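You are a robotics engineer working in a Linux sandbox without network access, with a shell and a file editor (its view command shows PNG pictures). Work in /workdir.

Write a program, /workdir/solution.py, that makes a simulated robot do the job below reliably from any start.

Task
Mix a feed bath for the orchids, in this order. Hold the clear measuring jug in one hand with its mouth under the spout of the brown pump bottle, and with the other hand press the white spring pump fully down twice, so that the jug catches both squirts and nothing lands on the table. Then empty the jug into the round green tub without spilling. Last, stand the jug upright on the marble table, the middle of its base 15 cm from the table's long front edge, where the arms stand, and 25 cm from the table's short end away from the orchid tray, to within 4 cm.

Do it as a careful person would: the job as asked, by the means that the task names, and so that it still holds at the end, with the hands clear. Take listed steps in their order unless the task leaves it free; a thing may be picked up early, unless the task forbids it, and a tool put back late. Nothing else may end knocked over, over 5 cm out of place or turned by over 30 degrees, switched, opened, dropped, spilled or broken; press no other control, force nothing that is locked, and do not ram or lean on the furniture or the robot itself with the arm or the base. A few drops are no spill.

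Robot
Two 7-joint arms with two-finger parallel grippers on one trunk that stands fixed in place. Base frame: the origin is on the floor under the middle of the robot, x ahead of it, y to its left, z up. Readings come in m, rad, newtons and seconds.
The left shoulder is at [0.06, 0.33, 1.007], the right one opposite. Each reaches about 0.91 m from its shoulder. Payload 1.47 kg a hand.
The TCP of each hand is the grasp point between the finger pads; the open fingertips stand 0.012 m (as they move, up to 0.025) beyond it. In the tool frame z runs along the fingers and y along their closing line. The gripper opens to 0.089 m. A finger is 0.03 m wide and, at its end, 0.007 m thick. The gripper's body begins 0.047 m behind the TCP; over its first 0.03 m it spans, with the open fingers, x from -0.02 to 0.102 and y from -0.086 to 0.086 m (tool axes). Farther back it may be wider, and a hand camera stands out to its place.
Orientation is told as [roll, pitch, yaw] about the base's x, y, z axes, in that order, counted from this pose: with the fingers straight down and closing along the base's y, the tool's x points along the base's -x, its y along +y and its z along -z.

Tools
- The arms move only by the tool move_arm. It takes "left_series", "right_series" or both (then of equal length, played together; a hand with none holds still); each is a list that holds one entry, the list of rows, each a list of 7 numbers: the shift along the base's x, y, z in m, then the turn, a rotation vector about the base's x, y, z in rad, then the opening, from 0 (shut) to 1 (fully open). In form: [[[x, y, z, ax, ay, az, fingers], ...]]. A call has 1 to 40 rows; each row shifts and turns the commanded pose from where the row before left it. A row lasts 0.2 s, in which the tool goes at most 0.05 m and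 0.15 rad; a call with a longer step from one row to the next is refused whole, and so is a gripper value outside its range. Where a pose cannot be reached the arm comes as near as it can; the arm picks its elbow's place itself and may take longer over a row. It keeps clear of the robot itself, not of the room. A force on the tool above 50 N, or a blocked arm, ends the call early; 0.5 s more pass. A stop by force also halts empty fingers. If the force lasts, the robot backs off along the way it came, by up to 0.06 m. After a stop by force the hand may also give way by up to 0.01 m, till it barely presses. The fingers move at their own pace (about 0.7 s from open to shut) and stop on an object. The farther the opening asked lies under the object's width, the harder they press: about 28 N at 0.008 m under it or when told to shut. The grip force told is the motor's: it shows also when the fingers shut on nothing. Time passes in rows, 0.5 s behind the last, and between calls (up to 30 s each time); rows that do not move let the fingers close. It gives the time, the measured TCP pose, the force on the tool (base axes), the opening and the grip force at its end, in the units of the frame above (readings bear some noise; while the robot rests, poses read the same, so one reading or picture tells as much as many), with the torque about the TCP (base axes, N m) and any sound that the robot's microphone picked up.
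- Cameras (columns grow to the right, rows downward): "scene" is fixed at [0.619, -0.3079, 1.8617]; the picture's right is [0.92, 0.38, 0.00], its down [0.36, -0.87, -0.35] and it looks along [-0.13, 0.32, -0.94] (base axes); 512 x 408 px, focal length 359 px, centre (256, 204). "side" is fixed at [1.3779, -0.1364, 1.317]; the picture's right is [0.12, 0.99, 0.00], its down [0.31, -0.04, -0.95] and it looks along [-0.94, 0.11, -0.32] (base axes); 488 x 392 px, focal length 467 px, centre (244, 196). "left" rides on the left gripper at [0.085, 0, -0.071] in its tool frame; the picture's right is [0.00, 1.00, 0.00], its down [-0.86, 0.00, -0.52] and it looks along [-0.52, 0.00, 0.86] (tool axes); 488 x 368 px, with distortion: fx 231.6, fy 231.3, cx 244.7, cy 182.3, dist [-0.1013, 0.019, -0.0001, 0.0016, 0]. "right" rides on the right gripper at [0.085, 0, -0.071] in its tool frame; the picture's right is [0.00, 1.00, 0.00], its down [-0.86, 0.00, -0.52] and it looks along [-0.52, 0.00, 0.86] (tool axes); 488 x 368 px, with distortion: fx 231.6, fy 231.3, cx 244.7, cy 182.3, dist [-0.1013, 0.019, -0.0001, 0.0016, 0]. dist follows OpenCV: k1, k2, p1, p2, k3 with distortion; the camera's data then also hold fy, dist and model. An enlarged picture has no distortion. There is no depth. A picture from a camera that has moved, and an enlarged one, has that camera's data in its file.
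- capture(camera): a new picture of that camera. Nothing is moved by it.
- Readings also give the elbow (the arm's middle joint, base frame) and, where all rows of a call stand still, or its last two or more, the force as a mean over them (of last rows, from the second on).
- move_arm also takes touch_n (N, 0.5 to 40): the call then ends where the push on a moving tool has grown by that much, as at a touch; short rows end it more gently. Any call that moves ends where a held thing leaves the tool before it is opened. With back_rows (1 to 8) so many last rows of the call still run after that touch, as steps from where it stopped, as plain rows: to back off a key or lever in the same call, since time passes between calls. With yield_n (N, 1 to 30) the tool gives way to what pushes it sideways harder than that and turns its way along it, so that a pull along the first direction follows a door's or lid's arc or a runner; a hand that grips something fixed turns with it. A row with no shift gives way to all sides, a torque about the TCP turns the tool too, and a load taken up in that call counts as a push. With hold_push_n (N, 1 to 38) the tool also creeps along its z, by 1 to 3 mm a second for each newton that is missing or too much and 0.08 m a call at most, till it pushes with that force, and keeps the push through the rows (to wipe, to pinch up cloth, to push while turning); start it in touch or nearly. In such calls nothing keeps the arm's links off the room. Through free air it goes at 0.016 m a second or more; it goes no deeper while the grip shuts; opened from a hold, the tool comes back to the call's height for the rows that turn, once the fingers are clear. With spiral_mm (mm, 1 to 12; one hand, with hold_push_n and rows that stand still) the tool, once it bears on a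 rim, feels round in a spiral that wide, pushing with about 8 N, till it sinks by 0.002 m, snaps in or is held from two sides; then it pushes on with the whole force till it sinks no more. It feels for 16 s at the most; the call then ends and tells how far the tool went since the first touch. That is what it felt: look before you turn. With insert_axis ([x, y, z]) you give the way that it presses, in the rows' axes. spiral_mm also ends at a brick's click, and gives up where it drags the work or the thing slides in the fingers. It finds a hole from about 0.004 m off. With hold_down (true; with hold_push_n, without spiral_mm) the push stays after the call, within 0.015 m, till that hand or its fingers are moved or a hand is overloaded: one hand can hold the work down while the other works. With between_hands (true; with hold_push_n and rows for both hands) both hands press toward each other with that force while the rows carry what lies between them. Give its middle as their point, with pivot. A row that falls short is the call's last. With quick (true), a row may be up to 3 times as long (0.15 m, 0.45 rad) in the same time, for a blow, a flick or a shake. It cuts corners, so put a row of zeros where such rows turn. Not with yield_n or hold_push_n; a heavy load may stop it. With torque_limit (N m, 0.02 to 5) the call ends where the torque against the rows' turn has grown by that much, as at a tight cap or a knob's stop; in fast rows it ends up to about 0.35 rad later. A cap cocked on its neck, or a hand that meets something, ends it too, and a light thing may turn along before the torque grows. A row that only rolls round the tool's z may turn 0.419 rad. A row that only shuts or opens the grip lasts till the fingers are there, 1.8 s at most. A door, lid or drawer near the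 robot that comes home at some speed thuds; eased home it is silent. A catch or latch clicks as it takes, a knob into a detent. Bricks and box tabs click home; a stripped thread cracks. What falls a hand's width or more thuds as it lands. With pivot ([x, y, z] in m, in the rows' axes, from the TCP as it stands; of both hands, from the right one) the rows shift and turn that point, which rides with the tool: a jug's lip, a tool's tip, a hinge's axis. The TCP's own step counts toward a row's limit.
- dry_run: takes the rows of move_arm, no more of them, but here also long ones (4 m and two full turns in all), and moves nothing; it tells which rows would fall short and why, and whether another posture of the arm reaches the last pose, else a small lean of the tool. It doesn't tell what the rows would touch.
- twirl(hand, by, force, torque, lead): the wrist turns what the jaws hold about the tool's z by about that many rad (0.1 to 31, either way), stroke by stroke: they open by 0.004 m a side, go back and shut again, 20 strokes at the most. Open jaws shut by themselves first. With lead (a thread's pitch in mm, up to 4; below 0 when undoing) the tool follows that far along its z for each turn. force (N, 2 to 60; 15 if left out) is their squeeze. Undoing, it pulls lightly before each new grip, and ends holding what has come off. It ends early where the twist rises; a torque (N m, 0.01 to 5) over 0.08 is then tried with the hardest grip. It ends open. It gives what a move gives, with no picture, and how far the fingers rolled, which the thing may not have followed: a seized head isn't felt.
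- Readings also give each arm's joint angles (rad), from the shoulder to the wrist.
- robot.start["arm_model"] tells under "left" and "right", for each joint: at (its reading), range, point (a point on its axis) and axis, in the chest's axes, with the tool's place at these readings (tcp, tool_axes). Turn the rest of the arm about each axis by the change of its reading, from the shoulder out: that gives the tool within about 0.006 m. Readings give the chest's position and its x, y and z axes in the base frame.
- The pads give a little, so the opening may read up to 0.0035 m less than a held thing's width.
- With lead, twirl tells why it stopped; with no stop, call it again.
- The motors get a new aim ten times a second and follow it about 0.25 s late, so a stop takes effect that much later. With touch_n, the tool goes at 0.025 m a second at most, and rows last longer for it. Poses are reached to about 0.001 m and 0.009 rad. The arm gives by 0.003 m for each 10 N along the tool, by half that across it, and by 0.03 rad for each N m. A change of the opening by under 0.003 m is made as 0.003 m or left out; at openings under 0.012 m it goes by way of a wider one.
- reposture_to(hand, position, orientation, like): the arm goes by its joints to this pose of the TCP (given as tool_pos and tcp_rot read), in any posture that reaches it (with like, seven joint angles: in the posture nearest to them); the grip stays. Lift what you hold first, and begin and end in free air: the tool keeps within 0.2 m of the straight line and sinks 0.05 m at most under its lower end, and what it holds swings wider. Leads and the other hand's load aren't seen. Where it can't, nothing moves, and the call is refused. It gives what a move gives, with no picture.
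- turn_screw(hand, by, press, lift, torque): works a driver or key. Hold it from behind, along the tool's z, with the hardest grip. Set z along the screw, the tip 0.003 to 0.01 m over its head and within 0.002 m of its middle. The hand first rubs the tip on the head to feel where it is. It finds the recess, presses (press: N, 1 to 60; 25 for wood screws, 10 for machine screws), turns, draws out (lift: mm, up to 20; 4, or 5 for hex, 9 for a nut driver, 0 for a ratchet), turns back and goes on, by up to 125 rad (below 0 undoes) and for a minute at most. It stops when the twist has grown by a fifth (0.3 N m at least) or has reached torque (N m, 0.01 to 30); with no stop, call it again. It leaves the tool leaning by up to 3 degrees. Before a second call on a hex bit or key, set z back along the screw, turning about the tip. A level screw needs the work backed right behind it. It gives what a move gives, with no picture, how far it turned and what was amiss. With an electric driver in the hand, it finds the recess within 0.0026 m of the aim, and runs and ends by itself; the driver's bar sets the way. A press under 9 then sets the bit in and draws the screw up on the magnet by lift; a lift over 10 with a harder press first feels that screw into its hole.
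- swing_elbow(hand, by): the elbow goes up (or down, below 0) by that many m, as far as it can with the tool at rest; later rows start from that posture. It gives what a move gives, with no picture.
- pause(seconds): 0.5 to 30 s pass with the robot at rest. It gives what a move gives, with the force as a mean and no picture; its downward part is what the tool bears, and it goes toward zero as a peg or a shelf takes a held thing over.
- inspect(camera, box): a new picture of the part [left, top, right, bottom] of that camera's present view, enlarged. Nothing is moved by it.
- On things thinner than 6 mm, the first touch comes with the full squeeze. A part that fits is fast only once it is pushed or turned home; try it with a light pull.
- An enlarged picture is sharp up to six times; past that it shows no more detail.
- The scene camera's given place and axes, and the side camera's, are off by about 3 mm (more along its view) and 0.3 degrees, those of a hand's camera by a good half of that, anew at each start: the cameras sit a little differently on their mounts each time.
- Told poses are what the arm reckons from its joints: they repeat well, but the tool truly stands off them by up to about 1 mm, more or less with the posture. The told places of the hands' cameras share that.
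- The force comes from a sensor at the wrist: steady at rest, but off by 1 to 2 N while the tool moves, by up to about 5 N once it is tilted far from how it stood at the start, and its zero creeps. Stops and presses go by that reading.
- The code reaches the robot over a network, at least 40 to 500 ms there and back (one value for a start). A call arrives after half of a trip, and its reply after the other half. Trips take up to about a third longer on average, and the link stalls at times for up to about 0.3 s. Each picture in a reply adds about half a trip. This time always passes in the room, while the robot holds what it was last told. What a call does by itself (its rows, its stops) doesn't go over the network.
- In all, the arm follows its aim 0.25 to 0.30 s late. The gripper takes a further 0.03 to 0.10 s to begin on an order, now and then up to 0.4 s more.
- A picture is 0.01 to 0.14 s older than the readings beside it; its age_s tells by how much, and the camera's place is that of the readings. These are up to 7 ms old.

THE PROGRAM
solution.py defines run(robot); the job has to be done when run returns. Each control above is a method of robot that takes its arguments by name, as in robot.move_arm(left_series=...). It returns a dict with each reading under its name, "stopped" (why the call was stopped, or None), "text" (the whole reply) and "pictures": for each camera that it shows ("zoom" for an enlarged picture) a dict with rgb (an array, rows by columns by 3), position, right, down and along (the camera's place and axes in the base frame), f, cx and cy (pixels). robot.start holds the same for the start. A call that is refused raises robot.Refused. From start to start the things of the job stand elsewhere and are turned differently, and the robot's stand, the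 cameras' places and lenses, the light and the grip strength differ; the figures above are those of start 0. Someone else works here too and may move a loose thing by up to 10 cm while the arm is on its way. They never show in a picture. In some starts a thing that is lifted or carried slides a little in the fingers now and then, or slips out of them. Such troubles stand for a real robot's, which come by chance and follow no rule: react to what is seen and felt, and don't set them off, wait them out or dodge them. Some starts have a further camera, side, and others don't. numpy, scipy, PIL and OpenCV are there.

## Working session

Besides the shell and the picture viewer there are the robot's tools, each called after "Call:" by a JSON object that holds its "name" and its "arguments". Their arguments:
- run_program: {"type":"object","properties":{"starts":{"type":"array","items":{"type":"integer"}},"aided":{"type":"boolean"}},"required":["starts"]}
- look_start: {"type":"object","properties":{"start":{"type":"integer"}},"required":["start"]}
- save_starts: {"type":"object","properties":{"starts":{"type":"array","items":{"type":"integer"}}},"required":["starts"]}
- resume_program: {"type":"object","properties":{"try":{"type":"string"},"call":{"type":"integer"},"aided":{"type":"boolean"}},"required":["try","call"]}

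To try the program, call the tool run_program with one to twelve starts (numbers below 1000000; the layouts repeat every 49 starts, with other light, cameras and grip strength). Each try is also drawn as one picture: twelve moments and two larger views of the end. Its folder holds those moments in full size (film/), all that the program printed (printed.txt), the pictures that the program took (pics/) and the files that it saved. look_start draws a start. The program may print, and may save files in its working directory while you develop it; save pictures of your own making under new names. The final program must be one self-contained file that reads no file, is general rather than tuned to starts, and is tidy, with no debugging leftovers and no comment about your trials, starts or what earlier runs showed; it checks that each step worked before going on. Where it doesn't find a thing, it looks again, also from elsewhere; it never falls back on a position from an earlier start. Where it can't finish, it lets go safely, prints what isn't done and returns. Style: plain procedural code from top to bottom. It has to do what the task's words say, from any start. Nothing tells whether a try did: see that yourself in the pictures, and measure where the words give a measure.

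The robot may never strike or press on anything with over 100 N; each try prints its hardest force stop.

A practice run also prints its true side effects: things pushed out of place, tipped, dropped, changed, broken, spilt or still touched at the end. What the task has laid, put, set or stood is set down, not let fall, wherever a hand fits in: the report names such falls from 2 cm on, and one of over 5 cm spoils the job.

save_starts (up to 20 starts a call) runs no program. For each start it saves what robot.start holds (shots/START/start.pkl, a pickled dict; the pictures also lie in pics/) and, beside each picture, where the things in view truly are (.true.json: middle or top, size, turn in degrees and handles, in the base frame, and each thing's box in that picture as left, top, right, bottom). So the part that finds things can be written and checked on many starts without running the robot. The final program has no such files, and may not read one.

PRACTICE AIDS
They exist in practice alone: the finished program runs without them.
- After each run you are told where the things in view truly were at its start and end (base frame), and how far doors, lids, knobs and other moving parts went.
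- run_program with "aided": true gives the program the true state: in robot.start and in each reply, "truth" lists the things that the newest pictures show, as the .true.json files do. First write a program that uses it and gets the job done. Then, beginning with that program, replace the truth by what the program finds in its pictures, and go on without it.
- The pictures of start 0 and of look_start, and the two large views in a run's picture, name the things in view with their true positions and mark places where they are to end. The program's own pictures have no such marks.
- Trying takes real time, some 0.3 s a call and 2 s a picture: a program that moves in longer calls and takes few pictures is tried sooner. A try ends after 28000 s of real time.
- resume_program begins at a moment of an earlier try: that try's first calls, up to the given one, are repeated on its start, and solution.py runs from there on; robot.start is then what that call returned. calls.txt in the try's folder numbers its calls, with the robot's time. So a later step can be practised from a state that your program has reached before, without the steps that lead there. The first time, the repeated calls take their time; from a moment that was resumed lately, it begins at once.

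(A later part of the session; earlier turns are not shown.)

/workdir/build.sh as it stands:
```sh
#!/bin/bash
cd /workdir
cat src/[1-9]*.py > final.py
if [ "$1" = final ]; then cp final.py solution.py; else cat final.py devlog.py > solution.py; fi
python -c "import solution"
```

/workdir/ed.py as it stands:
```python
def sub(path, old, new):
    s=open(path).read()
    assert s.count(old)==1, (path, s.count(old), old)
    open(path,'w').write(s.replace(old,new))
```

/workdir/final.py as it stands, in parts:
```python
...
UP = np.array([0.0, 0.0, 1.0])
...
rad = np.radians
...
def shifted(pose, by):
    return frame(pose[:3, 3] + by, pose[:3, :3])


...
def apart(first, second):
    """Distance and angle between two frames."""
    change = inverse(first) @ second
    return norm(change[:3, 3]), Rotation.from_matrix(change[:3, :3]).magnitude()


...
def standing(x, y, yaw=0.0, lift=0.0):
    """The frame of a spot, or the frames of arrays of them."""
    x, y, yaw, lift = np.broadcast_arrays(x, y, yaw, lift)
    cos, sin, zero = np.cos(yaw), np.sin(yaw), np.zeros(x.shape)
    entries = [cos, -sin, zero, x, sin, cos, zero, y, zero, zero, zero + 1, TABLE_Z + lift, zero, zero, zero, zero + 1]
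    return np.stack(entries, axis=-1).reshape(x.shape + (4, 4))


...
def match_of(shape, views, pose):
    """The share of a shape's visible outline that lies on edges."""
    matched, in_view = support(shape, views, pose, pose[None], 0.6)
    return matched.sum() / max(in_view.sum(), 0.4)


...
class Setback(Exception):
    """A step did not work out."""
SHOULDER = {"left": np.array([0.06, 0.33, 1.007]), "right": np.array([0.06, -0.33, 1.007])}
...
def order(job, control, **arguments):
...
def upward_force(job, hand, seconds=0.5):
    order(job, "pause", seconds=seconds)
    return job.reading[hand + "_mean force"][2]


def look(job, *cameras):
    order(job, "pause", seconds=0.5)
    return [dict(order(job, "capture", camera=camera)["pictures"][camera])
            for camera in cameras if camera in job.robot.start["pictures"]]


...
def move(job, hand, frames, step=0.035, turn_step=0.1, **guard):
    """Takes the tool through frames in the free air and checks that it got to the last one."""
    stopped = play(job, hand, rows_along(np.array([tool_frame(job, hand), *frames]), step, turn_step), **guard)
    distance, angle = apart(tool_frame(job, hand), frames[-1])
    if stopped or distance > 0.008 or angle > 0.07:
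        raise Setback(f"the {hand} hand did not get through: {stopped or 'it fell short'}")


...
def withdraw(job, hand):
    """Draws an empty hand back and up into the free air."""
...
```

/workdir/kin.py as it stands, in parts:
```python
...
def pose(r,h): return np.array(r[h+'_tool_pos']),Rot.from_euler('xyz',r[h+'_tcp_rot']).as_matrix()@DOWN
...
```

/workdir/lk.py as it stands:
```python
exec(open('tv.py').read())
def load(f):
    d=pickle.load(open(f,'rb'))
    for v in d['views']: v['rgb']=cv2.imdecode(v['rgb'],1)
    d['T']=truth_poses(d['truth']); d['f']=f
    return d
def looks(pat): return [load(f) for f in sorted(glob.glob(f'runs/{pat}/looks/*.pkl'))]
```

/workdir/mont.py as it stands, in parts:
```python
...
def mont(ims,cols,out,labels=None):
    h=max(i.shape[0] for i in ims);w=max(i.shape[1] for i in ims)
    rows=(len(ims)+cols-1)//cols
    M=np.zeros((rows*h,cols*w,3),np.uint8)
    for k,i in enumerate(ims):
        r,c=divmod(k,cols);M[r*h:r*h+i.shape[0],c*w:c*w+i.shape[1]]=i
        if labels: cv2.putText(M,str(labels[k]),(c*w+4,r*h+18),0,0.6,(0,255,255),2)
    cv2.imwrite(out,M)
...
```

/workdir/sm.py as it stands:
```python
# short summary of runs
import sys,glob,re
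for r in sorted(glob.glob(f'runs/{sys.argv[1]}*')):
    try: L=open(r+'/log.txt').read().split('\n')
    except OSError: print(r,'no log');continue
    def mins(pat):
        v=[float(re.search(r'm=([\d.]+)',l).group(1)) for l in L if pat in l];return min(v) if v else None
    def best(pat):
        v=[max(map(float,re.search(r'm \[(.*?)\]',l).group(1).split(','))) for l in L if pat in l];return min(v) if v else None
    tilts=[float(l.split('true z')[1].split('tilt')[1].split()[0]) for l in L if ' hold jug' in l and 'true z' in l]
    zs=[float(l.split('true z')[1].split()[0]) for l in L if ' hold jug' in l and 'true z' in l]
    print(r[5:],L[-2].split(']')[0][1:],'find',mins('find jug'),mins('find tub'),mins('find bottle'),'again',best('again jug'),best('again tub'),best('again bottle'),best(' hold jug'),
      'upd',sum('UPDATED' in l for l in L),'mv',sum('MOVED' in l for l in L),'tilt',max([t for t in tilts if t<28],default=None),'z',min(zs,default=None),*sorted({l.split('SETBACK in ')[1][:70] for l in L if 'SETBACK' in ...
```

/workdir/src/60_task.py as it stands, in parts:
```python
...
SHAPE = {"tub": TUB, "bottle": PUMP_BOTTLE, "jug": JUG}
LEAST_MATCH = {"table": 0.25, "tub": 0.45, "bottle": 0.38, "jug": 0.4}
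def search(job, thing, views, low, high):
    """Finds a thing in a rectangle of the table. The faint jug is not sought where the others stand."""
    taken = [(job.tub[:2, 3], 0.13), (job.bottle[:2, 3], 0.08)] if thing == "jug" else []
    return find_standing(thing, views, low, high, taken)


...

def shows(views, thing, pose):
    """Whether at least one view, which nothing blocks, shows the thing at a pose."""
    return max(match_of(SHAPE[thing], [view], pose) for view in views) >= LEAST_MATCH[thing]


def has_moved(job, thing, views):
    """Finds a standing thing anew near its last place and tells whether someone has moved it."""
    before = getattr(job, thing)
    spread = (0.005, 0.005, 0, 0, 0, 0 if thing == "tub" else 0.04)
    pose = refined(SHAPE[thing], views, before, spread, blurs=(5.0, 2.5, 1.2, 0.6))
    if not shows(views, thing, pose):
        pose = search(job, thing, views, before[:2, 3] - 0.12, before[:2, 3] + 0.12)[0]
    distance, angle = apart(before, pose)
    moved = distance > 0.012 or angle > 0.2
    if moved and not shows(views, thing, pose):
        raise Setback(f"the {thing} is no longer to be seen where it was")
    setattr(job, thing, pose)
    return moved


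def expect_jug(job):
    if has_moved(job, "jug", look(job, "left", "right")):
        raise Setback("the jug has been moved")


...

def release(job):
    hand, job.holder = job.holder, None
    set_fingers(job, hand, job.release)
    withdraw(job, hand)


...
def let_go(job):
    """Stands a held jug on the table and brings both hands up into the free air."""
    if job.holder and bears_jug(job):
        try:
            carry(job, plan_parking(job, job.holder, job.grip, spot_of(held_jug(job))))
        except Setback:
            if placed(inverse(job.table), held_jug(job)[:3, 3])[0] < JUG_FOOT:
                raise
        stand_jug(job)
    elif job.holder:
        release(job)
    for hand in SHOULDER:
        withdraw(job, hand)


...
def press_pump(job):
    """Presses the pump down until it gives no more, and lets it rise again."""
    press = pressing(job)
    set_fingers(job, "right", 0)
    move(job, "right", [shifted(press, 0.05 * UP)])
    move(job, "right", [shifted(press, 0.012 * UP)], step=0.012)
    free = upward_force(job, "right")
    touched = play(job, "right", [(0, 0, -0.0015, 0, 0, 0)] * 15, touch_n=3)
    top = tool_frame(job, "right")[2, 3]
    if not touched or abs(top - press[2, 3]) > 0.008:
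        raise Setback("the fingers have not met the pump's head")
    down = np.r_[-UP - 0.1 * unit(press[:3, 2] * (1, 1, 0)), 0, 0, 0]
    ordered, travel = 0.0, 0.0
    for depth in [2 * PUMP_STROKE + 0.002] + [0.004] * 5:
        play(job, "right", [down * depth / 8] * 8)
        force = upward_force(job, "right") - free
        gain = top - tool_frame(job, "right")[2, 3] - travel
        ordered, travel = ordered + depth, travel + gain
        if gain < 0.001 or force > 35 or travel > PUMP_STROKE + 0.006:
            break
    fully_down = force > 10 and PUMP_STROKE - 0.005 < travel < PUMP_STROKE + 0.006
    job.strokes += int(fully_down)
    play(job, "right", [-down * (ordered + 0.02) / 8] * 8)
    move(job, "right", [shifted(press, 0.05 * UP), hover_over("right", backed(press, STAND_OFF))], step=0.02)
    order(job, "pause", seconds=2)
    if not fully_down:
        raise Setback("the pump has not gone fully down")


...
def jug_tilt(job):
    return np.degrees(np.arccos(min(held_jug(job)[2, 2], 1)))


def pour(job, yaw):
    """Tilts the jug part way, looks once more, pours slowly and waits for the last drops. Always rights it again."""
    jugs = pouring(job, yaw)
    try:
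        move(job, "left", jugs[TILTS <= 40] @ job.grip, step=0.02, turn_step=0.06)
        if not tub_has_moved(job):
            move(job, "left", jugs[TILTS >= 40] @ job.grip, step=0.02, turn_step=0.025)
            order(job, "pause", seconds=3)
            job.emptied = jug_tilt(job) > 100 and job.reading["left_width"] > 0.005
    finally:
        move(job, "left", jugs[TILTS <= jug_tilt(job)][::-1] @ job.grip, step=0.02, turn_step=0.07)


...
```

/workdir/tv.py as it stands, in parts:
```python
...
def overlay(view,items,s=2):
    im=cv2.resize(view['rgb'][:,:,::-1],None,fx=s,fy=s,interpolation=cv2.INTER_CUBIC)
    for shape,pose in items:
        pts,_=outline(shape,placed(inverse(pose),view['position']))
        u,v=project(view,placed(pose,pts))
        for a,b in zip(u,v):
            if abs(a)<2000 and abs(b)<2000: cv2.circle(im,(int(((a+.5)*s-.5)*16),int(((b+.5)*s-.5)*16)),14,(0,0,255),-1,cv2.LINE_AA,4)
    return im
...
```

```bash
cd /workdir; cat > p2.py <<'E'
from ed import sub
f='src/60_task.py'
sub(f,'''def shows(views, thing, pose):
    """Whether at least one view, which nothing blocks, shows the thing at a pose."""
    return max(match_of(SHAPE[thing], [view], pose) for view in views) >= LEAST_MATCH[thing]
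''','''def shows(views, thing, pose, share=1.0):
    """Whether at least one of the views shows the thing, or a share of it, at a pose."""
    return max(match_of(SHAPE[thing], [view], pose) for view in views) >= share * LEAST_MATCH[thing]
''')
sub(f,'''    distance, angle = apart(before, pose)
    moved = distance > 0.012 or angle > 0.2
    if moved and not shows(views, thing, pose):
        raise Setback(f"the {thing} is no longer to be seen where it was")
    setattr(job, thing, pose)
    return moved


def expect_jug(job):
    if has_moved(job, "jug", look(job, "left", "right")):
        raise Setback("the jug has been moved")
''','''    if not shows(views, thing, pose):
        if not shows(views, thing, before, share=0.5):
            raise Setback(f"the {thing} is no longer to be seen where it was")
        return False
    setattr(job, thing, pose)
    distance, angle = apart(before, pose)
    return distance > 0.012 or angle > 0.2


def expect(job, thing):
    if has_moved(job, thing, look(job, "left", "right")):
        raise Setback(f"the {thing} has been moved")
''')
s=open(f).read().replace('expect_jug(job)','expect(job, "jug")');open(f,'w').write(s)
sub(f,'''    move(job, "right", [shifted(press, 0.05 * UP)])
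    move(job, "right", [shifted(press, 0.012 * UP)], step=0.012)
''','''    move(job, "right", [shifted(press, 0.03 * UP)])
    expect(job, "bottle")
    move(job, "right", [shifted(press, 0.012 * UP)], step=0.012)
''')
sub(f,'''    """Stands a held jug on the table and brings both hands up into the free air."""
    if job.holder and''','''    """Stands a held jug on the table and brings both hands up into the free air."""
    for hand in SHOULDER:
        if hand != job.holder:
            withdraw(job, hand)
    if job.holder and''')
sub(f,'''        release(job)
    for hand in SHOULDER:
        withdraw(job, hand)
''','''        release(job)
''')
sub(f,'''            order(job, "pause", seconds=3)
            job.emptied = jug_tilt(job) > 100 and job.reading["left_width"] > 0.005
''','''            first, _, last = (upward_force(job, "left", 1.5) for _ in range(3))
            job.emptied = jug_tilt(job) > 100 and job.reading["left_width"] > 0.005 and last - first < 0.2
''')
sub(f,'''"""Tilts the jug part way, looks once more, pours slowly and waits for the last drops. Always rights it again."""''','''"""Tilts the jug part way, looks once more, pours slowly and feels that nothing more runs out.
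    Whatever happens, the jug is righted the way it was tilted."""''')
E
python p2.py; ./build.sh; grep -h -A1 "pause \[" runs/017_start{0,5,8}/log.txt | grep pause | cut -c1-100 | head -12; grep -h " w 0.00[5-9]" runs/017*/log.txt | sed 's/.* w //' | awk '{print $1,$2}' | sort | uniq -c | sort -k2 | awk 'NR==1||NR%15==0' | tr '\n' ';'
```

```text
[80 t=118.0]   pause [-1.87, 0.77, -3.78] [-0.15, 0.26, 0.2]
[97 t=145.1]   pause [-1.91, 0.77, -4.01] [0.24, 0.23, 0.04]
[120 t=185.1]   pause [-1.98, 1.48, -1.37] [0.13, -0.1, 0.37]
[80 t=130.0]   pause [-0.45, 0.34, -4.46] [0.26, -0.28, -0.04]
[97 t=159.6]   pause [-0.45, 0.39, -4.25] [0.15, -0.14, -0.28]
[120 t=202.9]   pause [0.04, 0.49, -2.22] [-0.28, -0.09, -0.03]
[48 t=87.5]   pause [0.24, 0.53, -3.85] [0.2, -0.01, -0.68]
[65 t=120.2]   pause [0.09, 0.47, -3.98] [0.39, 0.53, -0.29]
[88 t=167.2]   pause [0.13, 0.12, -1.44] [0.11, 0.67, -0.15]
      1 0.0051 24.2;      1 0.0056 26.7;      2 0.0062 27.6;      1 0.0099 23.8;      3 0.0099 28.1;
```

Call:
{"name": "run_program", "arguments": {"starts": [53,58,60,61,68,69,70,74,75,77,78,79], "aided": true}}

```text
start 53: the program ran to its end; ended at 212 s after 117 calls; force stops 0; side effects: none; picture: runs/018_start53/film.png
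truly, at the start (base frame, m): measuring jug middle [0.515, -0.241, 0.852], turned -120.0 degrees; feed pump middle [0.665, -0.05, 0.974], slid to -0.0 (shut 0.0, open 0.013); soaking tub middle [0.584, 0.225, 0.831], turned 168.0 degrees; marble table front strip top [0.565, 0.14, 0.78], turned -90.0 degrees
truly, at the end (base frame, m): measuring jug middle [0.568, -0.266, 0.852], turned -159.0 degrees; feed pump middle [0.665, -0.05, 0.974], slid to -0.0 (shut 0.0, open 0.013); soaking tub middle [0.584, 0.225, 0.831], turned 168.0 degrees; marble table front strip top [0.565, 0.14, 0.78], turned -90.0 degrees
truly, parts that move: feed pump slides from 0 (shut) to 13 (open) mm: -0 at the start, -0 to 13 on the way, -0 at the end; kitchen scale tare button slides from 0 (shut) to 2 (open) mm: -0 at the start, -0 to -0 on the way, -0 at the end; plant mister trigger turns from 0 (shut) to 20 (open) degrees: -0 at the start, -0 to -0 on the way, -0 at the end; light meter key slides from 0 (shut) to 2 (open) mm: -0 at the start, -0 to -0 on the way, -0 at the end; long orchid leaf turns from -60 (shut) to 70 (open) degrees: -0 at the start, -0 to -0 on the way, -0 at the end
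Done: both squirts are caught, the jug is emptied into the tub and stands at its place.

start 58: the program ran to its end; ended at 269 s after 151 calls; force stops 0; side effects: none; picture: runs/018_start58/film.png
truly, at the start (base frame, m): measuring jug middle [0.505, -0.123, 0.852], turned 40.0 degrees; feed pump middle [0.665, -0.05, 0.974], slid to -0.0 (shut 0.0, open 0.013); soaking tub middle [0.591, 0.37, 0.831], turned 67.0 degrees; marble table front strip top [0.565, 0.14, 0.78], turned -90.0 degrees
truly, at the end (base frame, m): measuring jug middle [0.574, -0.271, 0.852], turned -161.0 degrees; feed pump middle [0.665, -0.05, 0.974], slid to -0.0 (shut 0.0, open 0.013); soaking tub middle [0.591, 0.37, 0.831], turned 67.0 degrees; marble table front strip top [0.565, 0.14, 0.78], turned -90.0 degrees
truly, parts that move: feed pump slides from 0 (shut) to 13 (open) mm: -0 at the start, -0 to 13 on the way, -0 at the end; kitchen scale tare button slides from 0 (shut) to 2 (open) mm: -0 at the start, -0 to -0 on the way, -0 at the end; light meter key slides from 0 (shut) to 2 (open) mm: -0 at the start, -0 to -0 on the way, -0 at the end; plant mister trigger turns from 0 (shut) to 20 (open) degrees: -0 at the start, -0 to -0 on the way, -0 at the end; long orchid leaf turns from -60 (shut) to 70 (open) degrees: -0 at the start, -0 to -0 on the way, -0 at the end; long orchid leaf turns from -60 (shut) to 70 (open) degrees: -0 at the start, -0 to -0 on the way, -0 at the end; long orchid leaf turns from -60 (shut) to 70 (open) degrees: 0 at the start, 0 to 0 on the way, 0 at the end; long orchid leaf turns from -60 (shut) to 70 (open) degrees: 0 at the start, 0 to 0 on the way, 0 at the end
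Done: both squirts are caught, the jug is emptied into the tub and stands at its place.

start 60: the program ran to its end; ended at 312 s after 199 calls; force stops 0; side effects: none; picture: runs/018_start60/film.png
truly, at the start (base frame, m): measuring jug middle [0.617, 0.067, 0.852], turned -41.0 degrees; feed pump middle [0.665, -0.1, 0.974], slid to -0.0 (shut 0.0, open 0.013); soaking tub middle [0.575, 0.414, 0.831], turned -129.0 degrees; marble table front strip top [0.565, 0.09, 0.78], turned -90.0 degrees
truly, at the end (base frame, m): measuring jug middle [0.565, -0.311, 0.852], turned -165.0 degrees; feed pump middle [0.665, -0.1, 0.974], slid to -0.0 (shut 0.0, open 0.013); soaking tub middle [0.575, 0.414, 0.831], turned -129.0 degrees; marble table front strip top [0.565, 0.09, 0.78], turned -90.0 degrees
truly, parts that move: feed pump slides from 0 (shut) to 13 (open) mm: -0 at the start, -0 to 13 on the way, -0 at the end; kitchen scale tare button slides from 0 (shut) to 2 (open) mm: -0 at the start, -0 to -0 on the way, -0 at the end; light meter key slides from 0 (shut) to 2 (open) mm: -0 at the start, -0 to -0 on the way, -0 at the end; plant mister trigger turns from 0 (shut) to 20 (open) degrees: -0 at the start, -0 to -0 on the way, -0 at the end; long orchid leaf turns from -60 (shut) to 70 (open) degrees: -0 at the start, -0 to -0 on the way, -0 at the end; long orchid leaf turns from -60 (shut) to 70 (open) degrees: -0 at the start, -0 to -0 on the way, -0 at the end; long orchid leaf turns from -60 (shut) to 70 (open) degrees: 0 at the start, 0 to 0 on the way, 0 at the end; long orchid leaf turns from -60 (shut) to 70 (open) degrees: 0 at the start, 0 to 0 on the way, 0 at the end
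Setback: the bottle has been moved.
Done: both squirts are caught, the jug is emptied into the tub and stands at its place.

start 61: the program ran to its end; ended at 946 s after 669 calls; force stops 0; side effects: none; picture: runs/018_start61/film.png
truly, at the start (base frame, m): measuring jug middle [0.448, -0.1, 0.852], turned -95.0 degrees; feed pump middle [0.615, -0.15, 0.974], slid to -0.0 (shut 0.0, open 0.013); soaking tub middle [0.486, 0.14, 0.831], turned 3.0 degrees; marble table front strip top [0.515, 0.04, 0.78], turned -90.0 degrees
truly, at the end (base frame, m): measuring jug middle [0.479, -0.15, 0.852], turned -147.0 degrees; feed pump middle [0.615, -0.15, 0.974], slid to -0.0 (shut 0.0, open 0.013); soaking tub middle [0.486, 0.14, 0.831], turned 3.0 degrees; marble table front strip top [0.515, 0.04, 0.78], turned -90.0 degrees; orchid feed bottle middle [0.63, -0.15, 0.861], turned -90.0 degrees; lava stone middle [0.866, -0.134, 0.792], turned 32.0 degrees; plant mister trigger middle [0.9, 0.089, 0.96], turned to -0.0 degrees (shut 0.0, open 20.0); lava stone middle [0.877, -0.101, 0.792], turned 52.0 degrees; lava stone middle [0.895, -0.155, 0.793], turned -9.0 degrees; lava stone middle [0.895, -0.125, 0.793], turned -49.0 degrees; clay dish middle [0.895, -0.125, 0.794], turned -90.0 degrees; plant mister middle [0.9, 0.058, 0.892], turned -90.0 degrees
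truly, parts that move: feed pump slides from 0 (shut) to 13 (open) mm: -0 at the start, -0 to -0 on the way, -0 at the end; plant mister trigger turns from 0 (shut) to 20 (open) degrees: -0 at the start, -0 to -0 on the way, -0 at the end
Setback: the bottle has been moved.
Setback: the bottle has been moved.
Setback: the bottle has been moved.
Setback: the bottle has been moved.
Setback: the bottle has been moved.
Setback: the bottle has been moved.
Setback: the bottle has been moved.
Setback: the bottle has been moved.
Setback: the bottle has been moved.
Setback: the bottle has been moved.
Setback: the bottle has been moved.
Setback: the bottle has been moved.
Setback: the bottle has been moved.
Not done: the pump is pressed 0 of 2 times.
Not done: the jug is not emptied into the tub.
Not done: the jug is not seen to stand at its place.

start 68: the program ran to its end; ended at 713 s after 444 calls; force stops 0; side effects: none; picture: runs/018_start68/film.png
truly, at the start (base frame, m): measuring jug middle [0.522, -0.234, 0.852], turned 125.0 degrees; feed pump middle [0.665, -0.1, 0.974], slid to -0.0 (shut 0.0, open 0.013); soaking tub middle [0.576, 0.43, 0.831], turned 84.0 degrees; marble table front strip top [0.565, 0.09, 0.78], turned -90.0 degrees
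truly, at the end (base frame, m): measuring jug middle [0.564, -0.306, 0.852], turned -161.0 degrees; feed pump middle [0.665, -0.1, 0.974], slid to -0.0 (shut 0.0, open 0.013); soaking tub middle [0.576, 0.43, 0.831], turned 84.0 degrees; marble table front strip top [0.565, 0.09, 0.78], turned -90.0 degrees
truly, parts that move: feed pump slides from 0 (shut) to 13 (open) mm: -0 at the start, -0 to 13 on the way, -0 at the end; kitchen scale tare button slides from 0 (shut) to 2 (open) mm: -0 at the start, -0 to -0 on the way, -0 at the end; plant mister trigger turns from 0 (shut) to 20 (open) degrees: -0 at the start, -0 to -0 on the way, -0 at the end; long orchid leaf turns from -60 (shut) to 70 (open) degrees: -0 at the start, -0 to -0 on the way, -0 at the end; long orchid leaf turns from -60 (shut) to 70 (open) degrees: -0 at the start, -0 to -0 on the way, -0 at the end; long orchid leaf turns from -60 (shut) to 70 (open) degrees: 0 at the start, 0 to 0 on the way, 0 at the end; long orchid leaf turns from -60 (shut) to 70 (open) degrees: 0 at the start, 0 to 0 on the way, 0 at the end; long orchid leaf turns from -60 (shut) to 70 (open) degrees: 0 at the start, 0 to 0 on the way, 0 at the end
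Setback: the bottle has been moved.
Setback: the bottle has been moved.
Setback: the bottle has been moved.
Setback: the bottle has been moved.
Setback: the bottle has been moved.
Setback: the bottle has been moved.
Done: both squirts are caught, the jug is emptied into the tub and stands at its place.

start 69: the program ran to its end; ended at 252 s after 151 calls; force stops 0; side effects: none; picture: runs/018_start69/film.png
truly, at the start (base frame, m): measuring jug middle [0.526, -0.106, 0.852], turned 75.0 degrees; feed pump middle [0.665, -0.1, 0.974], slid to -0.0 (shut 0.0, open 0.013); soaking tub middle [0.546, 0.373, 0.831], turned 176.0 degrees; marble table front strip top [0.565, 0.09, 0.78], turned -90.0 degrees
truly, at the end (base frame, m): measuring jug middle [0.566, -0.32, 0.852], turned -165.0 degrees; feed pump middle [0.665, -0.1, 0.974], slid to -0.0 (shut 0.0, open 0.013); soaking tub middle [0.546, 0.373, 0.831], turned 176.0 degrees; marble table front strip top [0.565, 0.09, 0.78], turned -90.0 degrees
truly, parts that move: feed pump slides from 0 (shut) to 13 (open) mm: -0 at the start, -0 to 13 on the way, -0 at the end; kitchen scale tare button slides from 0 (shut) to 2 (open) mm: -0 at the start, -0 to -0 on the way, -0 at the end; plant mister trigger turns from 0 (shut) to 20 (open) degrees: -0 at the start, -0 to -0 on the way, -0 at the end; long orchid leaf turns from -60 (shut) to 70 (open) degrees: -0 at the start, -0 to -0 on the way, -0 at the end; long orchid leaf turns from -60 (shut) to 70 (open) degrees: 0 at the start, 0 to 0 on the way, 0 at the end; long orchid leaf turns from -60 (shut) to 70 (open) degrees: 0 at the start, 0 to 0 on the way, 0 at the end; long orchid leaf turns from -60 (shut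) to 70 (open) degrees: 0 at the start, 0 to 0 on the way, 0 at the end; long orchid leaf turns from -60 (shut) to 70 (open) degrees: 0 at the start, 0 to 0 on the way, 0 at the end
Done: both squirts are caught, the jug is emptied into the tub and stands at its place.

start 70: the program ran to its end; ended at 302 s after 189 calls; force stops 0; side effects: none; picture: runs/018_start70/film.png
truly, at the start (base frame, m): measuring jug middle [0.602, -0.26, 0.852], turned -42.0 degrees; feed pump middle [0.715, -0.1, 0.974], slid to -0.0 (shut 0.0, open 0.013); soaking tub middle [0.596, 0.299, 0.831], turned 80.0 degrees; marble table front strip top [0.615, 0.09, 0.78], turned -90.0 degrees
truly, at the end (base frame, m): measuring jug middle [0.612, -0.31, 0.852], turned -158.0 degrees; feed pump middle [0.715, -0.1, 0.974], slid to -0.0 (shut 0.0, open 0.013); soaking tub middle [0.596, 0.299, 0.831], turned 80.0 degrees; marble table front strip top [0.615, 0.09, 0.78], turned -90.0 degrees
truly, parts that move: feed pump slides from 0 (shut) to 13 (open) mm: -0 at the start, -0 to 13 on the way, -0 at the end; kitchen scale tare button slides from 0 (shut) to 2 (open) mm: -0 at the start, -0 to -0 on the way, -0 at the end; plant mister trigger turns from 0 (shut) to 20 (open) degrees: -0 at the start, -0 to -0 on the way, -0 at the end; long orchid leaf turns from -60 (shut) to 70 (open) degrees: -0 at the start, -0 to -0 on the way, -0 at the end; long orchid leaf turns from -60 (shut) to 70 (open) degrees: -0 at the start, -0 to -0 on the way, -0 at the end; long orchid leaf turns from -60 (shut) to 70 (open) degrees: 0 at the start, 0 to 0 on the way, 0 at the end; long orchid leaf turns from -60 (shut) to 70 (open) degrees: 0 at the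 start, 0 to 0 on the way, 0 at the end
Setback: the jug has slid in the fingers.
Done: both squirts are caught, the jug is emptied into the tub and stands at its place.

start 74: the program ran to its end; ended at 243 s after 149 calls; force stops 0; side effects: none; picture: runs/018_start74/film.png
truly, at the start (base frame, m): measuring jug middle [0.504, 0.082, 0.852], turned -86.0 degrees; feed pump middle [0.665, -0.05, 0.974], slid to -0.0 (shut 0.0, open 0.013); soaking tub middle [0.561, 0.397, 0.831], turned -89.0 degrees; marble table front strip top [0.565, 0.14, 0.78], turned -90.0 degrees; orchid feed bottle middle [0.68, -0.05, 0.861], turned -90.0 degrees
truly, at the end (base frame, m): measuring jug middle [0.566, -0.266, 0.852], turned -159.0 degrees; feed pump middle [0.665, -0.05, 0.974], slid to -0.0 (shut 0.0, open 0.013); soaking tub middle [0.561, 0.397, 0.831], turned -89.0 degrees; marble table front strip top [0.565, 0.14, 0.78], turned -90.0 degrees
truly, parts that move: feed pump slides from 0 (shut) to 13 (open) mm: -0 at the start, -0 to 13 on the way, -0 at the end; light meter key slides from 0 (shut) to 2 (open) mm: -0 at the start, -0 to -0 on the way, -0 at the end; plant mister trigger turns from 0 (shut) to 20 (open) degrees: -0 at the start, -0 to -0 on the way, -0 at the end; long orchid leaf turns from -60 (shut) to 70 (open) degrees: -0 at the start, -0 to -0 on the way, -0 at the end; long orchid leaf turns from -60 (shut) to 70 (open) degrees: 0 at the start, 0 to 0 on the way, 0 at the end; long orchid leaf turns from -60 (shut) to 70 (open) degrees: 0 at the start, 0 to 0 on the way, 0 at the end; long orchid leaf turns from -60 (shut) to 70 (open) degrees: -0 at the start, -0 to -0 on the way, -0 at the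 end; long orchid leaf turns from -60 (shut) to 70 (open) degrees: 0 at the start, 0 to 0 on the way, 0 at the end
Done: both squirts are caught, the jug is emptied into the tub and stands at its place.

start 75: the program ran to its end; ended at 256 s after 168 calls; force stops 0; side effects: none; picture: runs/018_start75/film.png
truly, at the start (base frame, m): measuring jug middle [0.493, -0.087, 0.852], turned 106.0 degrees; feed pump middle [0.665, -0.05, 0.974], slid to -0.0 (shut 0.0, open 0.013); soaking tub middle [0.569, 0.214, 0.831], turned 94.0 degrees; marble table front strip top [0.565, 0.14, 0.78], turned -90.0 degrees
truly, at the end (base frame, m): measuring jug middle [0.493, -0.087, 0.852], turned 106.0 degrees; feed pump middle [0.665, -0.05, 0.974], slid to -0.0 (shut 0.0, open 0.013); soaking tub middle [0.569, 0.214, 0.831], turned 94.0 degrees; marble table front strip top [0.565, 0.14, 0.78], turned -90.0 degrees; orchid feed bottle middle [0.68, -0.05, 0.861], turned -90.0 degrees
truly, parts that move: feed pump slides from 0 (shut) to 13 (open) mm: -0 at the start, -0 to -0 on the way, -0 at the end
Setback: the jug has been moved.
Setback: the jug has been moved.
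Setback: the jug has been moved.
Setback: the jug has been moved.
Setback: the jug has been moved.
Setback: the jug has been moved.
Setback: the jug has been moved.
Setback: the jug has been moved.
Setback: the jug has been moved.
Setback: the jug has been moved.
Setback: the jug has been moved.
Setback: the jug has been moved.
Setback: the jug has been moved.
Setback: the jug has been moved.
Not done: the pump is pressed 0 of 2 times.
Not done: the jug is not emptied into the tub.
Not done: the jug is not seen to stand at its place.

start 77: the program ran to its end; ended at 244 s after 149 calls; force stops 0; side effects: none; picture: runs/018_start77/film.png
truly, at the start (base frame, m): measuring jug middle [0.509, -0.121, 0.852], turned 174.0 degrees; feed pump middle [0.665, -0.15, 0.974], slid to -0.0 (shut 0.0, open 0.013); soaking tub middle [0.582, 0.247, 0.831], turned 162.0 degrees; marble table front strip top [0.565, 0.04, 0.78], turned -90.0 degrees
truly, at the end (base frame, m): measuring jug middle [0.564, -0.361, 0.852], turned -166.0 degrees; feed pump middle [0.665, -0.15, 0.974], slid to -0.0 (shut 0.0, open 0.013); soaking tub middle [0.582, 0.247, 0.831], turned 162.0 degrees; marble table front strip top [0.565, 0.04, 0.78], turned -90.0 degrees
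truly, parts that move: feed pump slides from 0 (shut) to 13 (open) mm: -0 at the start, -0 to 13 on the way, -0 at the end; plant mister trigger turns from 0 (shut) to 20 (open) degrees: -0 at the start, -0 to -0 on the way, -0 at the end; long orchid leaf turns from -60 (shut) to 70 (open) degrees: -0 at the start, -0 to -0 on the way, -0 at the end; long orchid leaf turns from -60 (shut) to 70 (open) degrees: -0 at the start, -0 to -0 on the way, -0 at the end; long orchid leaf turns from -60 (shut) to 70 (open) degrees: 0 at the start, 0 to 0 on the way, 0 at the end; long orchid leaf turns from -60 (shut) to 70 (open) degrees: 0 at the start, 0 to 0 on the way, 0 at the end; long orchid leaf turns from -60 (shut) to 70 (open) degrees: 0 at the start, 0 to 0 on the way, 0 at the end; long orchid leaf turns from -60 (shut) to 70 (open) degrees: 0 at the start, 0 to 0 on the way, 0 at the end
Done: both squirts are caught, the jug is emptied into the tub and stands at its place.

start 78: the program ran to its end; ended at 248 s after 151 calls; force stops 0; side effects: none; picture: runs/018_start78/film.png
truly, at the start (base frame, m): measuring jug middle [0.52, -0.14, 0.852], turned 18.0 degrees; feed pump middle [0.665, -0.1, 0.974], slid to -0.0 (shut 0.0, open 0.013); soaking tub middle [0.573, 0.403, 0.831], turned -111.0 degrees; marble table front strip top [0.565, 0.09, 0.78], turned -90.0 degrees
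truly, at the end (base frame, m): measuring jug middle [0.564, -0.305, 0.852], turned -159.0 degrees; feed pump middle [0.665, -0.1, 0.974], slid to -0.0 (shut 0.0, open 0.013); soaking tub middle [0.573, 0.403, 0.831], turned -111.0 degrees; marble table front strip top [0.565, 0.09, 0.78], turned -90.0 degrees
truly, parts that move: feed pump slides from 0 (shut) to 13 (open) mm: -0 at the start, -0 to 13 on the way, -0 at the end; kitchen scale tare button slides from 0 (shut) to 2 (open) mm: -0 at the start, -0 to -0 on the way, -0 at the end; plant mister trigger turns from 0 (shut) to 20 (open) degrees: -0 at the start, -0 to -0 on the way, -0 at the end; long orchid leaf turns from -60 (shut) to 70 (open) degrees: -0 at the start, -0 to -0 on the way, -0 at the end; long orchid leaf turns from -60 (shut) to 70 (open) degrees: -0 at the start, -0 to -0 on the way, -0 at the end; long orchid leaf turns from -60 (shut) to 70 (open) degrees: 0 at the start, 0 to 0 on the way, 0 at the end; long orchid leaf turns from -60 (shut) to 70 (open) degrees: 0 at the start, 0 to 0 on the way, 0 at the end; long orchid leaf turns from -60 (shut) to 70 (open) degrees: 0 at the start, 0 to 0 on the way, 0 at the end
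Done: both squirts are caught, the jug is emptied into the tub and stands at its place.

start 79: the program ran to its end; ended at 245 s after 151 calls; force stops 0; side effects: none; picture: runs/018_start79/film.png
truly, at the start (base frame, m): measuring jug middle [0.522, -0.245, 0.852], turned 17.0 degrees; feed pump middle [0.665, -0.1, 0.974], slid to -0.0 (shut 0.0, open 0.013); soaking tub middle [0.53, 0.313, 0.831], turned -5.0 degrees; marble table front strip top [0.565, 0.09, 0.78], turned -90.0 degrees
truly, at the end (base frame, m): measuring jug middle [0.567, -0.312, 0.852], turned -159.0 degrees; feed pump middle [0.665, -0.1, 0.974], slid to -0.0 (shut 0.0, open 0.013); soaking tub middle [0.53, 0.313, 0.831], turned -5.0 degrees; marble table front strip top [0.565, 0.09, 0.78], turned -90.0 degrees
truly, parts that move: feed pump slides from 0 (shut) to 13 (open) mm: -0 at the start, -0 to 13 on the way, -0 at the end; kitchen scale tare button slides from 0 (shut) to 2 (open) mm: -0 at the start, -0 to -0 on the way, -0 at the end; plant mister trigger turns from 0 (shut) to 20 (open) degrees: -0 at the start, -0 to -0 on the way, -0 at the end; long orchid leaf turns from -60 (shut) to 70 (open) degrees: -0 at the start, -0 to -0 on the way, -0 at the end; long orchid leaf turns from -60 (shut) to 70 (open) degrees: -0 at the start, -0 to -0 on the way, -0 at the end; long orchid leaf turns from -60 (shut) to 70 (open) degrees: 0 at the start, 0 to 0 on the way, 0 at the end
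Done: both squirts are caught, the jug is emptied into the tub and stands at its place.
```

```bash
cd /workdir; python sm.py 018 | cut -c1-150; for s in 60 61 68; do grep -E "again bottle" runs/018_start$s/log.txt | head -4| cut -c1-150; done; grep -E "again jug|find jug|plan_turn" runs/018_start75/log.txt | head -5 | cut -c1-150; grep -E " hold jug|SETB" runs/018_start70/log.txt | cut -c1-175
cat > c14.py <<'E'
exec(open('lk.py').read())
import re
ims=[];names=[]
for s,thing in ((61,'bottle'),(68,'bottle'),(75,'jug')):
    l=[l for l in open(f'runs/018_start{s}/log.txt') if 'MOVED' in l][0];n=int(l[1:].split()[0])
    x,y,a=map(float,re.search(r'\(([-\d.]+),([-\d.]+),([-\d]+)',l).groups())
    d=load(f'runs/018_start{s}/looks/{n:03d}.pkl')
    print([round(float(match_of(SHAPE[thing],[v],d['T'][thing])),2) for v in d['views']])
    for v in d['views']: ims+= [overlay(v,[(SHAPE[thing],d['T'][thing])],1),overlay(v,[(SHAPE[thing],standing(x,y,rad(a)))],1)];names+=[f'{s} true','fit']
mont(ims,4,'v/z.png',names)
E
python c14.py
```

```text
018_start53 117 t=211.4 find 0.66 0.85 0.66 again 0.65 0.7 0.43 0.61 upd 0 mv 0 tilt 1.0 z 13.0
018_start58 151 t=268.2 find 0.7 0.88 0.71 again 0.68 0.74 0.4 0.62 upd 2 mv 0 tilt 3.0 z 16.0
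018_start60 199 t=312.2 find 0.57 0.84 0.59 again 0.54 0.67 0.39 0.58 upd 2 mv 1 tilt 10.0 z 8.0 press_pump the bottle has been moved
018_start61 669 t=945.7 find 0.67 0.84 0.68 again 0.62 None 0.47 0.65 upd 0 mv 13 tilt 1.0 z 13.0 press_pump the bottle has been moved
018_start68 444 t=712.7 find 0.59 0.84 0.32 again 0.56 0.8 0.39 0.61 upd 3 mv 6 tilt 1.0 z 12.0 press_pump the bottle has been moved
018_start69 151 t=251.9 find 0.63 0.92 0.68 again 0.62 0.71 0.41 0.61 upd 2 mv 0 tilt 4.0 z 13.0
018_start70 189 t=301.2 find 0.65 0.89 0.69 again 0.57 0.5 0.47 0.56 upd 5 mv 0 tilt 15.0 z 6.0 check_hold the jug has slid in the fingers
018_start74 149 t=242.5 find 0.63 0.88 0.69 again 0.56 0.58 0.43 0.58 upd 1 mv 0 tilt 1.0 z 12.0
018_start75 168 t=255.5 find 0.63 0.84 0.62 again 0.65 None None None upd 0 mv 14 tilt None z None take the jug has been moved
018_start77 149 t=243.7 find 0.61 0.88 0.66 again 0.6 0.75 0.43 0.62 upd 3 mv 0 tilt 9.0 z 14.0
018_start78 151 t=247.3 find 0.61 0.83 0.63 again 0.47 0.48 0.5 0.59 upd 2 mv 0 tilt 1.0 z 13.0
018_start79 151 t=245.1 find 0.68 0.33 0.69 again 0.62 0.42 0.4 0.6 upd 2 mv 0 tilt 1.0 z 14.0
[64 t=95.6]   again bottle (0.681,-0.101,-179,z-0,tilt0) err(1,-1,1) true z0 tilt-0.0 m [0.48, 0.84] 
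[68 t=101.4]   again bottle (0.682,-0.100,-179,z-0,tilt0) err(2,-0,1) true z0 tilt-0.0 m [0.13, 0.83] 
[73 t=107.6]   again bottle (0.683,-0.099,170,z-0,tilt0) err(3,1,-10) true z0 tilt-0.0 m [0.11, 0.41] 
[88 t=131.0]   again bottle (0.682,-0.100,-180,z-0,tilt0) err(2,-0,0) true z0 tilt-0.0 m [0.1, 0.83] 
[64 t=96.2]   again bottle (0.632,-0.150,180,z0,tilt0) err(2,0,-0) true z0 tilt-0.0 m [0.11, 0.84] 
[68 t=100.1]   again bottle (0.632,-0.150,-180,z0,tilt0) err(2,0,0) true z0 tilt-0.0 m [0.11, 0.82] 
[73 t=105.8]   again bottle (0.633,-0.148,-166,z0,tilt0) err(3,2,14) true z0 tilt-0.0 m [0.1, 0.5] MOVED
[113 t=165.2]   again bottle (0.632,-0.151,179,z-0,tilt0) err(2,-1,-1) true z0 tilt-0.0 m [0.11, 0.84] 
[64 t=101.5]   again bottle (0.683,-0.101,-180,z0,tilt0) err(3,-1,0) true z0 tilt-0.0 m [0.01, 0.85] 
[68 t=107.0]   again bottle (0.682,-0.102,-180,z0,tilt0) err(2,-2,0) true z0 tilt-0.0 m [0.11, 0.83] 
[73 t=113.2]   again bottle (0.684,-0.099,-161,z-0,tilt0) err(4,1,19) true z0 tilt-0.0 m [0.08, 0.44] MOVED
[113 t=176.6]   again bottle (0.682,-0.101,-180,z0,tilt0) err(2,-1,0) true z0 tilt-0.0 m [0.17, 0.84] 
[7 t=10.6]   find jug (0.496,-0.104,105,z-0,tilt0) err(-1,-3,-1) true z0 tilt0.0 m=0.63 [0.7, 0.56]
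[7 t=10.6] plan_turn right 105 lean 4 [ 0.51  -0.148 -2.735  0.018]
[12 t=21.4]   again jug (0.496,-0.103,119,z0,tilt0) err(-2,-2,13) true z0 tilt0.0 m [0.67, 0.54] MOVED
[19 t=29.4]   find jug (0.496,-0.105,105,z0,tilt0) err(-1,-3,-1) true z0 tilt0.0 m=0.64 [0.71, 0.57]
[19 t=29.4] plan_turn right 105 lean 4 [ 0.508 -0.148 -2.738  0.018]
[64 t=96.2]   hold jug (0.584,-0.244,-135,z20,tilt0) err(-1,-1,-1) true z20 tilt0.0 m [0.55, 0.67] slide [-1.8 -3.9 -0.7] [0.5 0.1 1.4] 
[68 t=101.8]   hold jug (0.625,-0.107,-148,z11,tilt4) err(8,-7,-2) true z7 tilt1.0 m [0.56, 0.56] slide [ 0.3 -4.8  6.7] [ 3.4  1.8 -0.5] 
[88 t=131.8]   hold jug (0.624,-0.108,-148,z10,tilt4) err(8,-8,-2) true z6 tilt1.0 m [0.55, 0.57] slide [ 0.2 -4.8  6.6] [ 3.5  1.6 -0.5] 
[110 t=163.0]   hold jug (0.622,-0.107,-148,z6,tilt2) err(7,-7,-2) true z6 tilt1.0 m [0.59, 0.34] slide [ 0.8 -4.9  9. ] [ 2.2  0.6 -0.6] UPDATED [ 0. -4.  9.]
[117 t=173.7]   hold jug (0.624,0.110,-85,z15,tilt4) err(15,-1,-1) true z17 tilt4.0 m [0.6, 0.36] slide [ 2.2 -3.7 11.7] [ 3.1 -2.3 -1.6] UPDATED [ 3. -4. 18.]
[123 t=180.3]   hold jug (0.616,0.103,-86,z114,tilt39) err(13,-49,-3) true z71 tilt39.0 m [0.61, 0.24] slide [ 3.6 -1.4 12.4] [-0.4  0.8 -2.7] 
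[133 t=214.0]   hold jug (0.594,0.111,-85,z31,tilt12) err(-14,1,-0) true z18 tilt13.0 m [0.7, 0.35] slide [ 1.2 -2.6  9. ] [-12.4   1.1  -1.5] UPDATED [ -0. -14.  18.]
[137 t=224.3] SETBACK in check_hold the jug has slid in the fingers
[137 t=224.3]   hold jug (0.614,-0.281,-162,z28,tilt15) err(-5,16,-2) true z13 tilt15.0 m [0.61, 0.54] slide [ 0.8 -3.7  9. ] [-14.8   0.5  -3.4] UPDATED [ 2. 17. 22.]
[173 t=275.5]   hold jug (0.617,-0.289,-161,z17,tilt3) err(5,-8,-2) true z17 tilt1.0 m [0.6, 0.52] slide [ 0.3 -4.2  3.5] [ 2.9  0.9 -0.9] 
[177 t=279.5]   hold jug (0.626,-0.320,-160,z16,tilt2) err(-0,-7,-2) true z16 tilt1.0 m [0.6, 0.58] slide [-1.  -3.7 -0.2] [ 1.9 -0.7 -0.9] UPDATED [-2. -8.  2.]
[0.11, 0.32]
[0.11, 0.26]
[0.67, 0.53]
```

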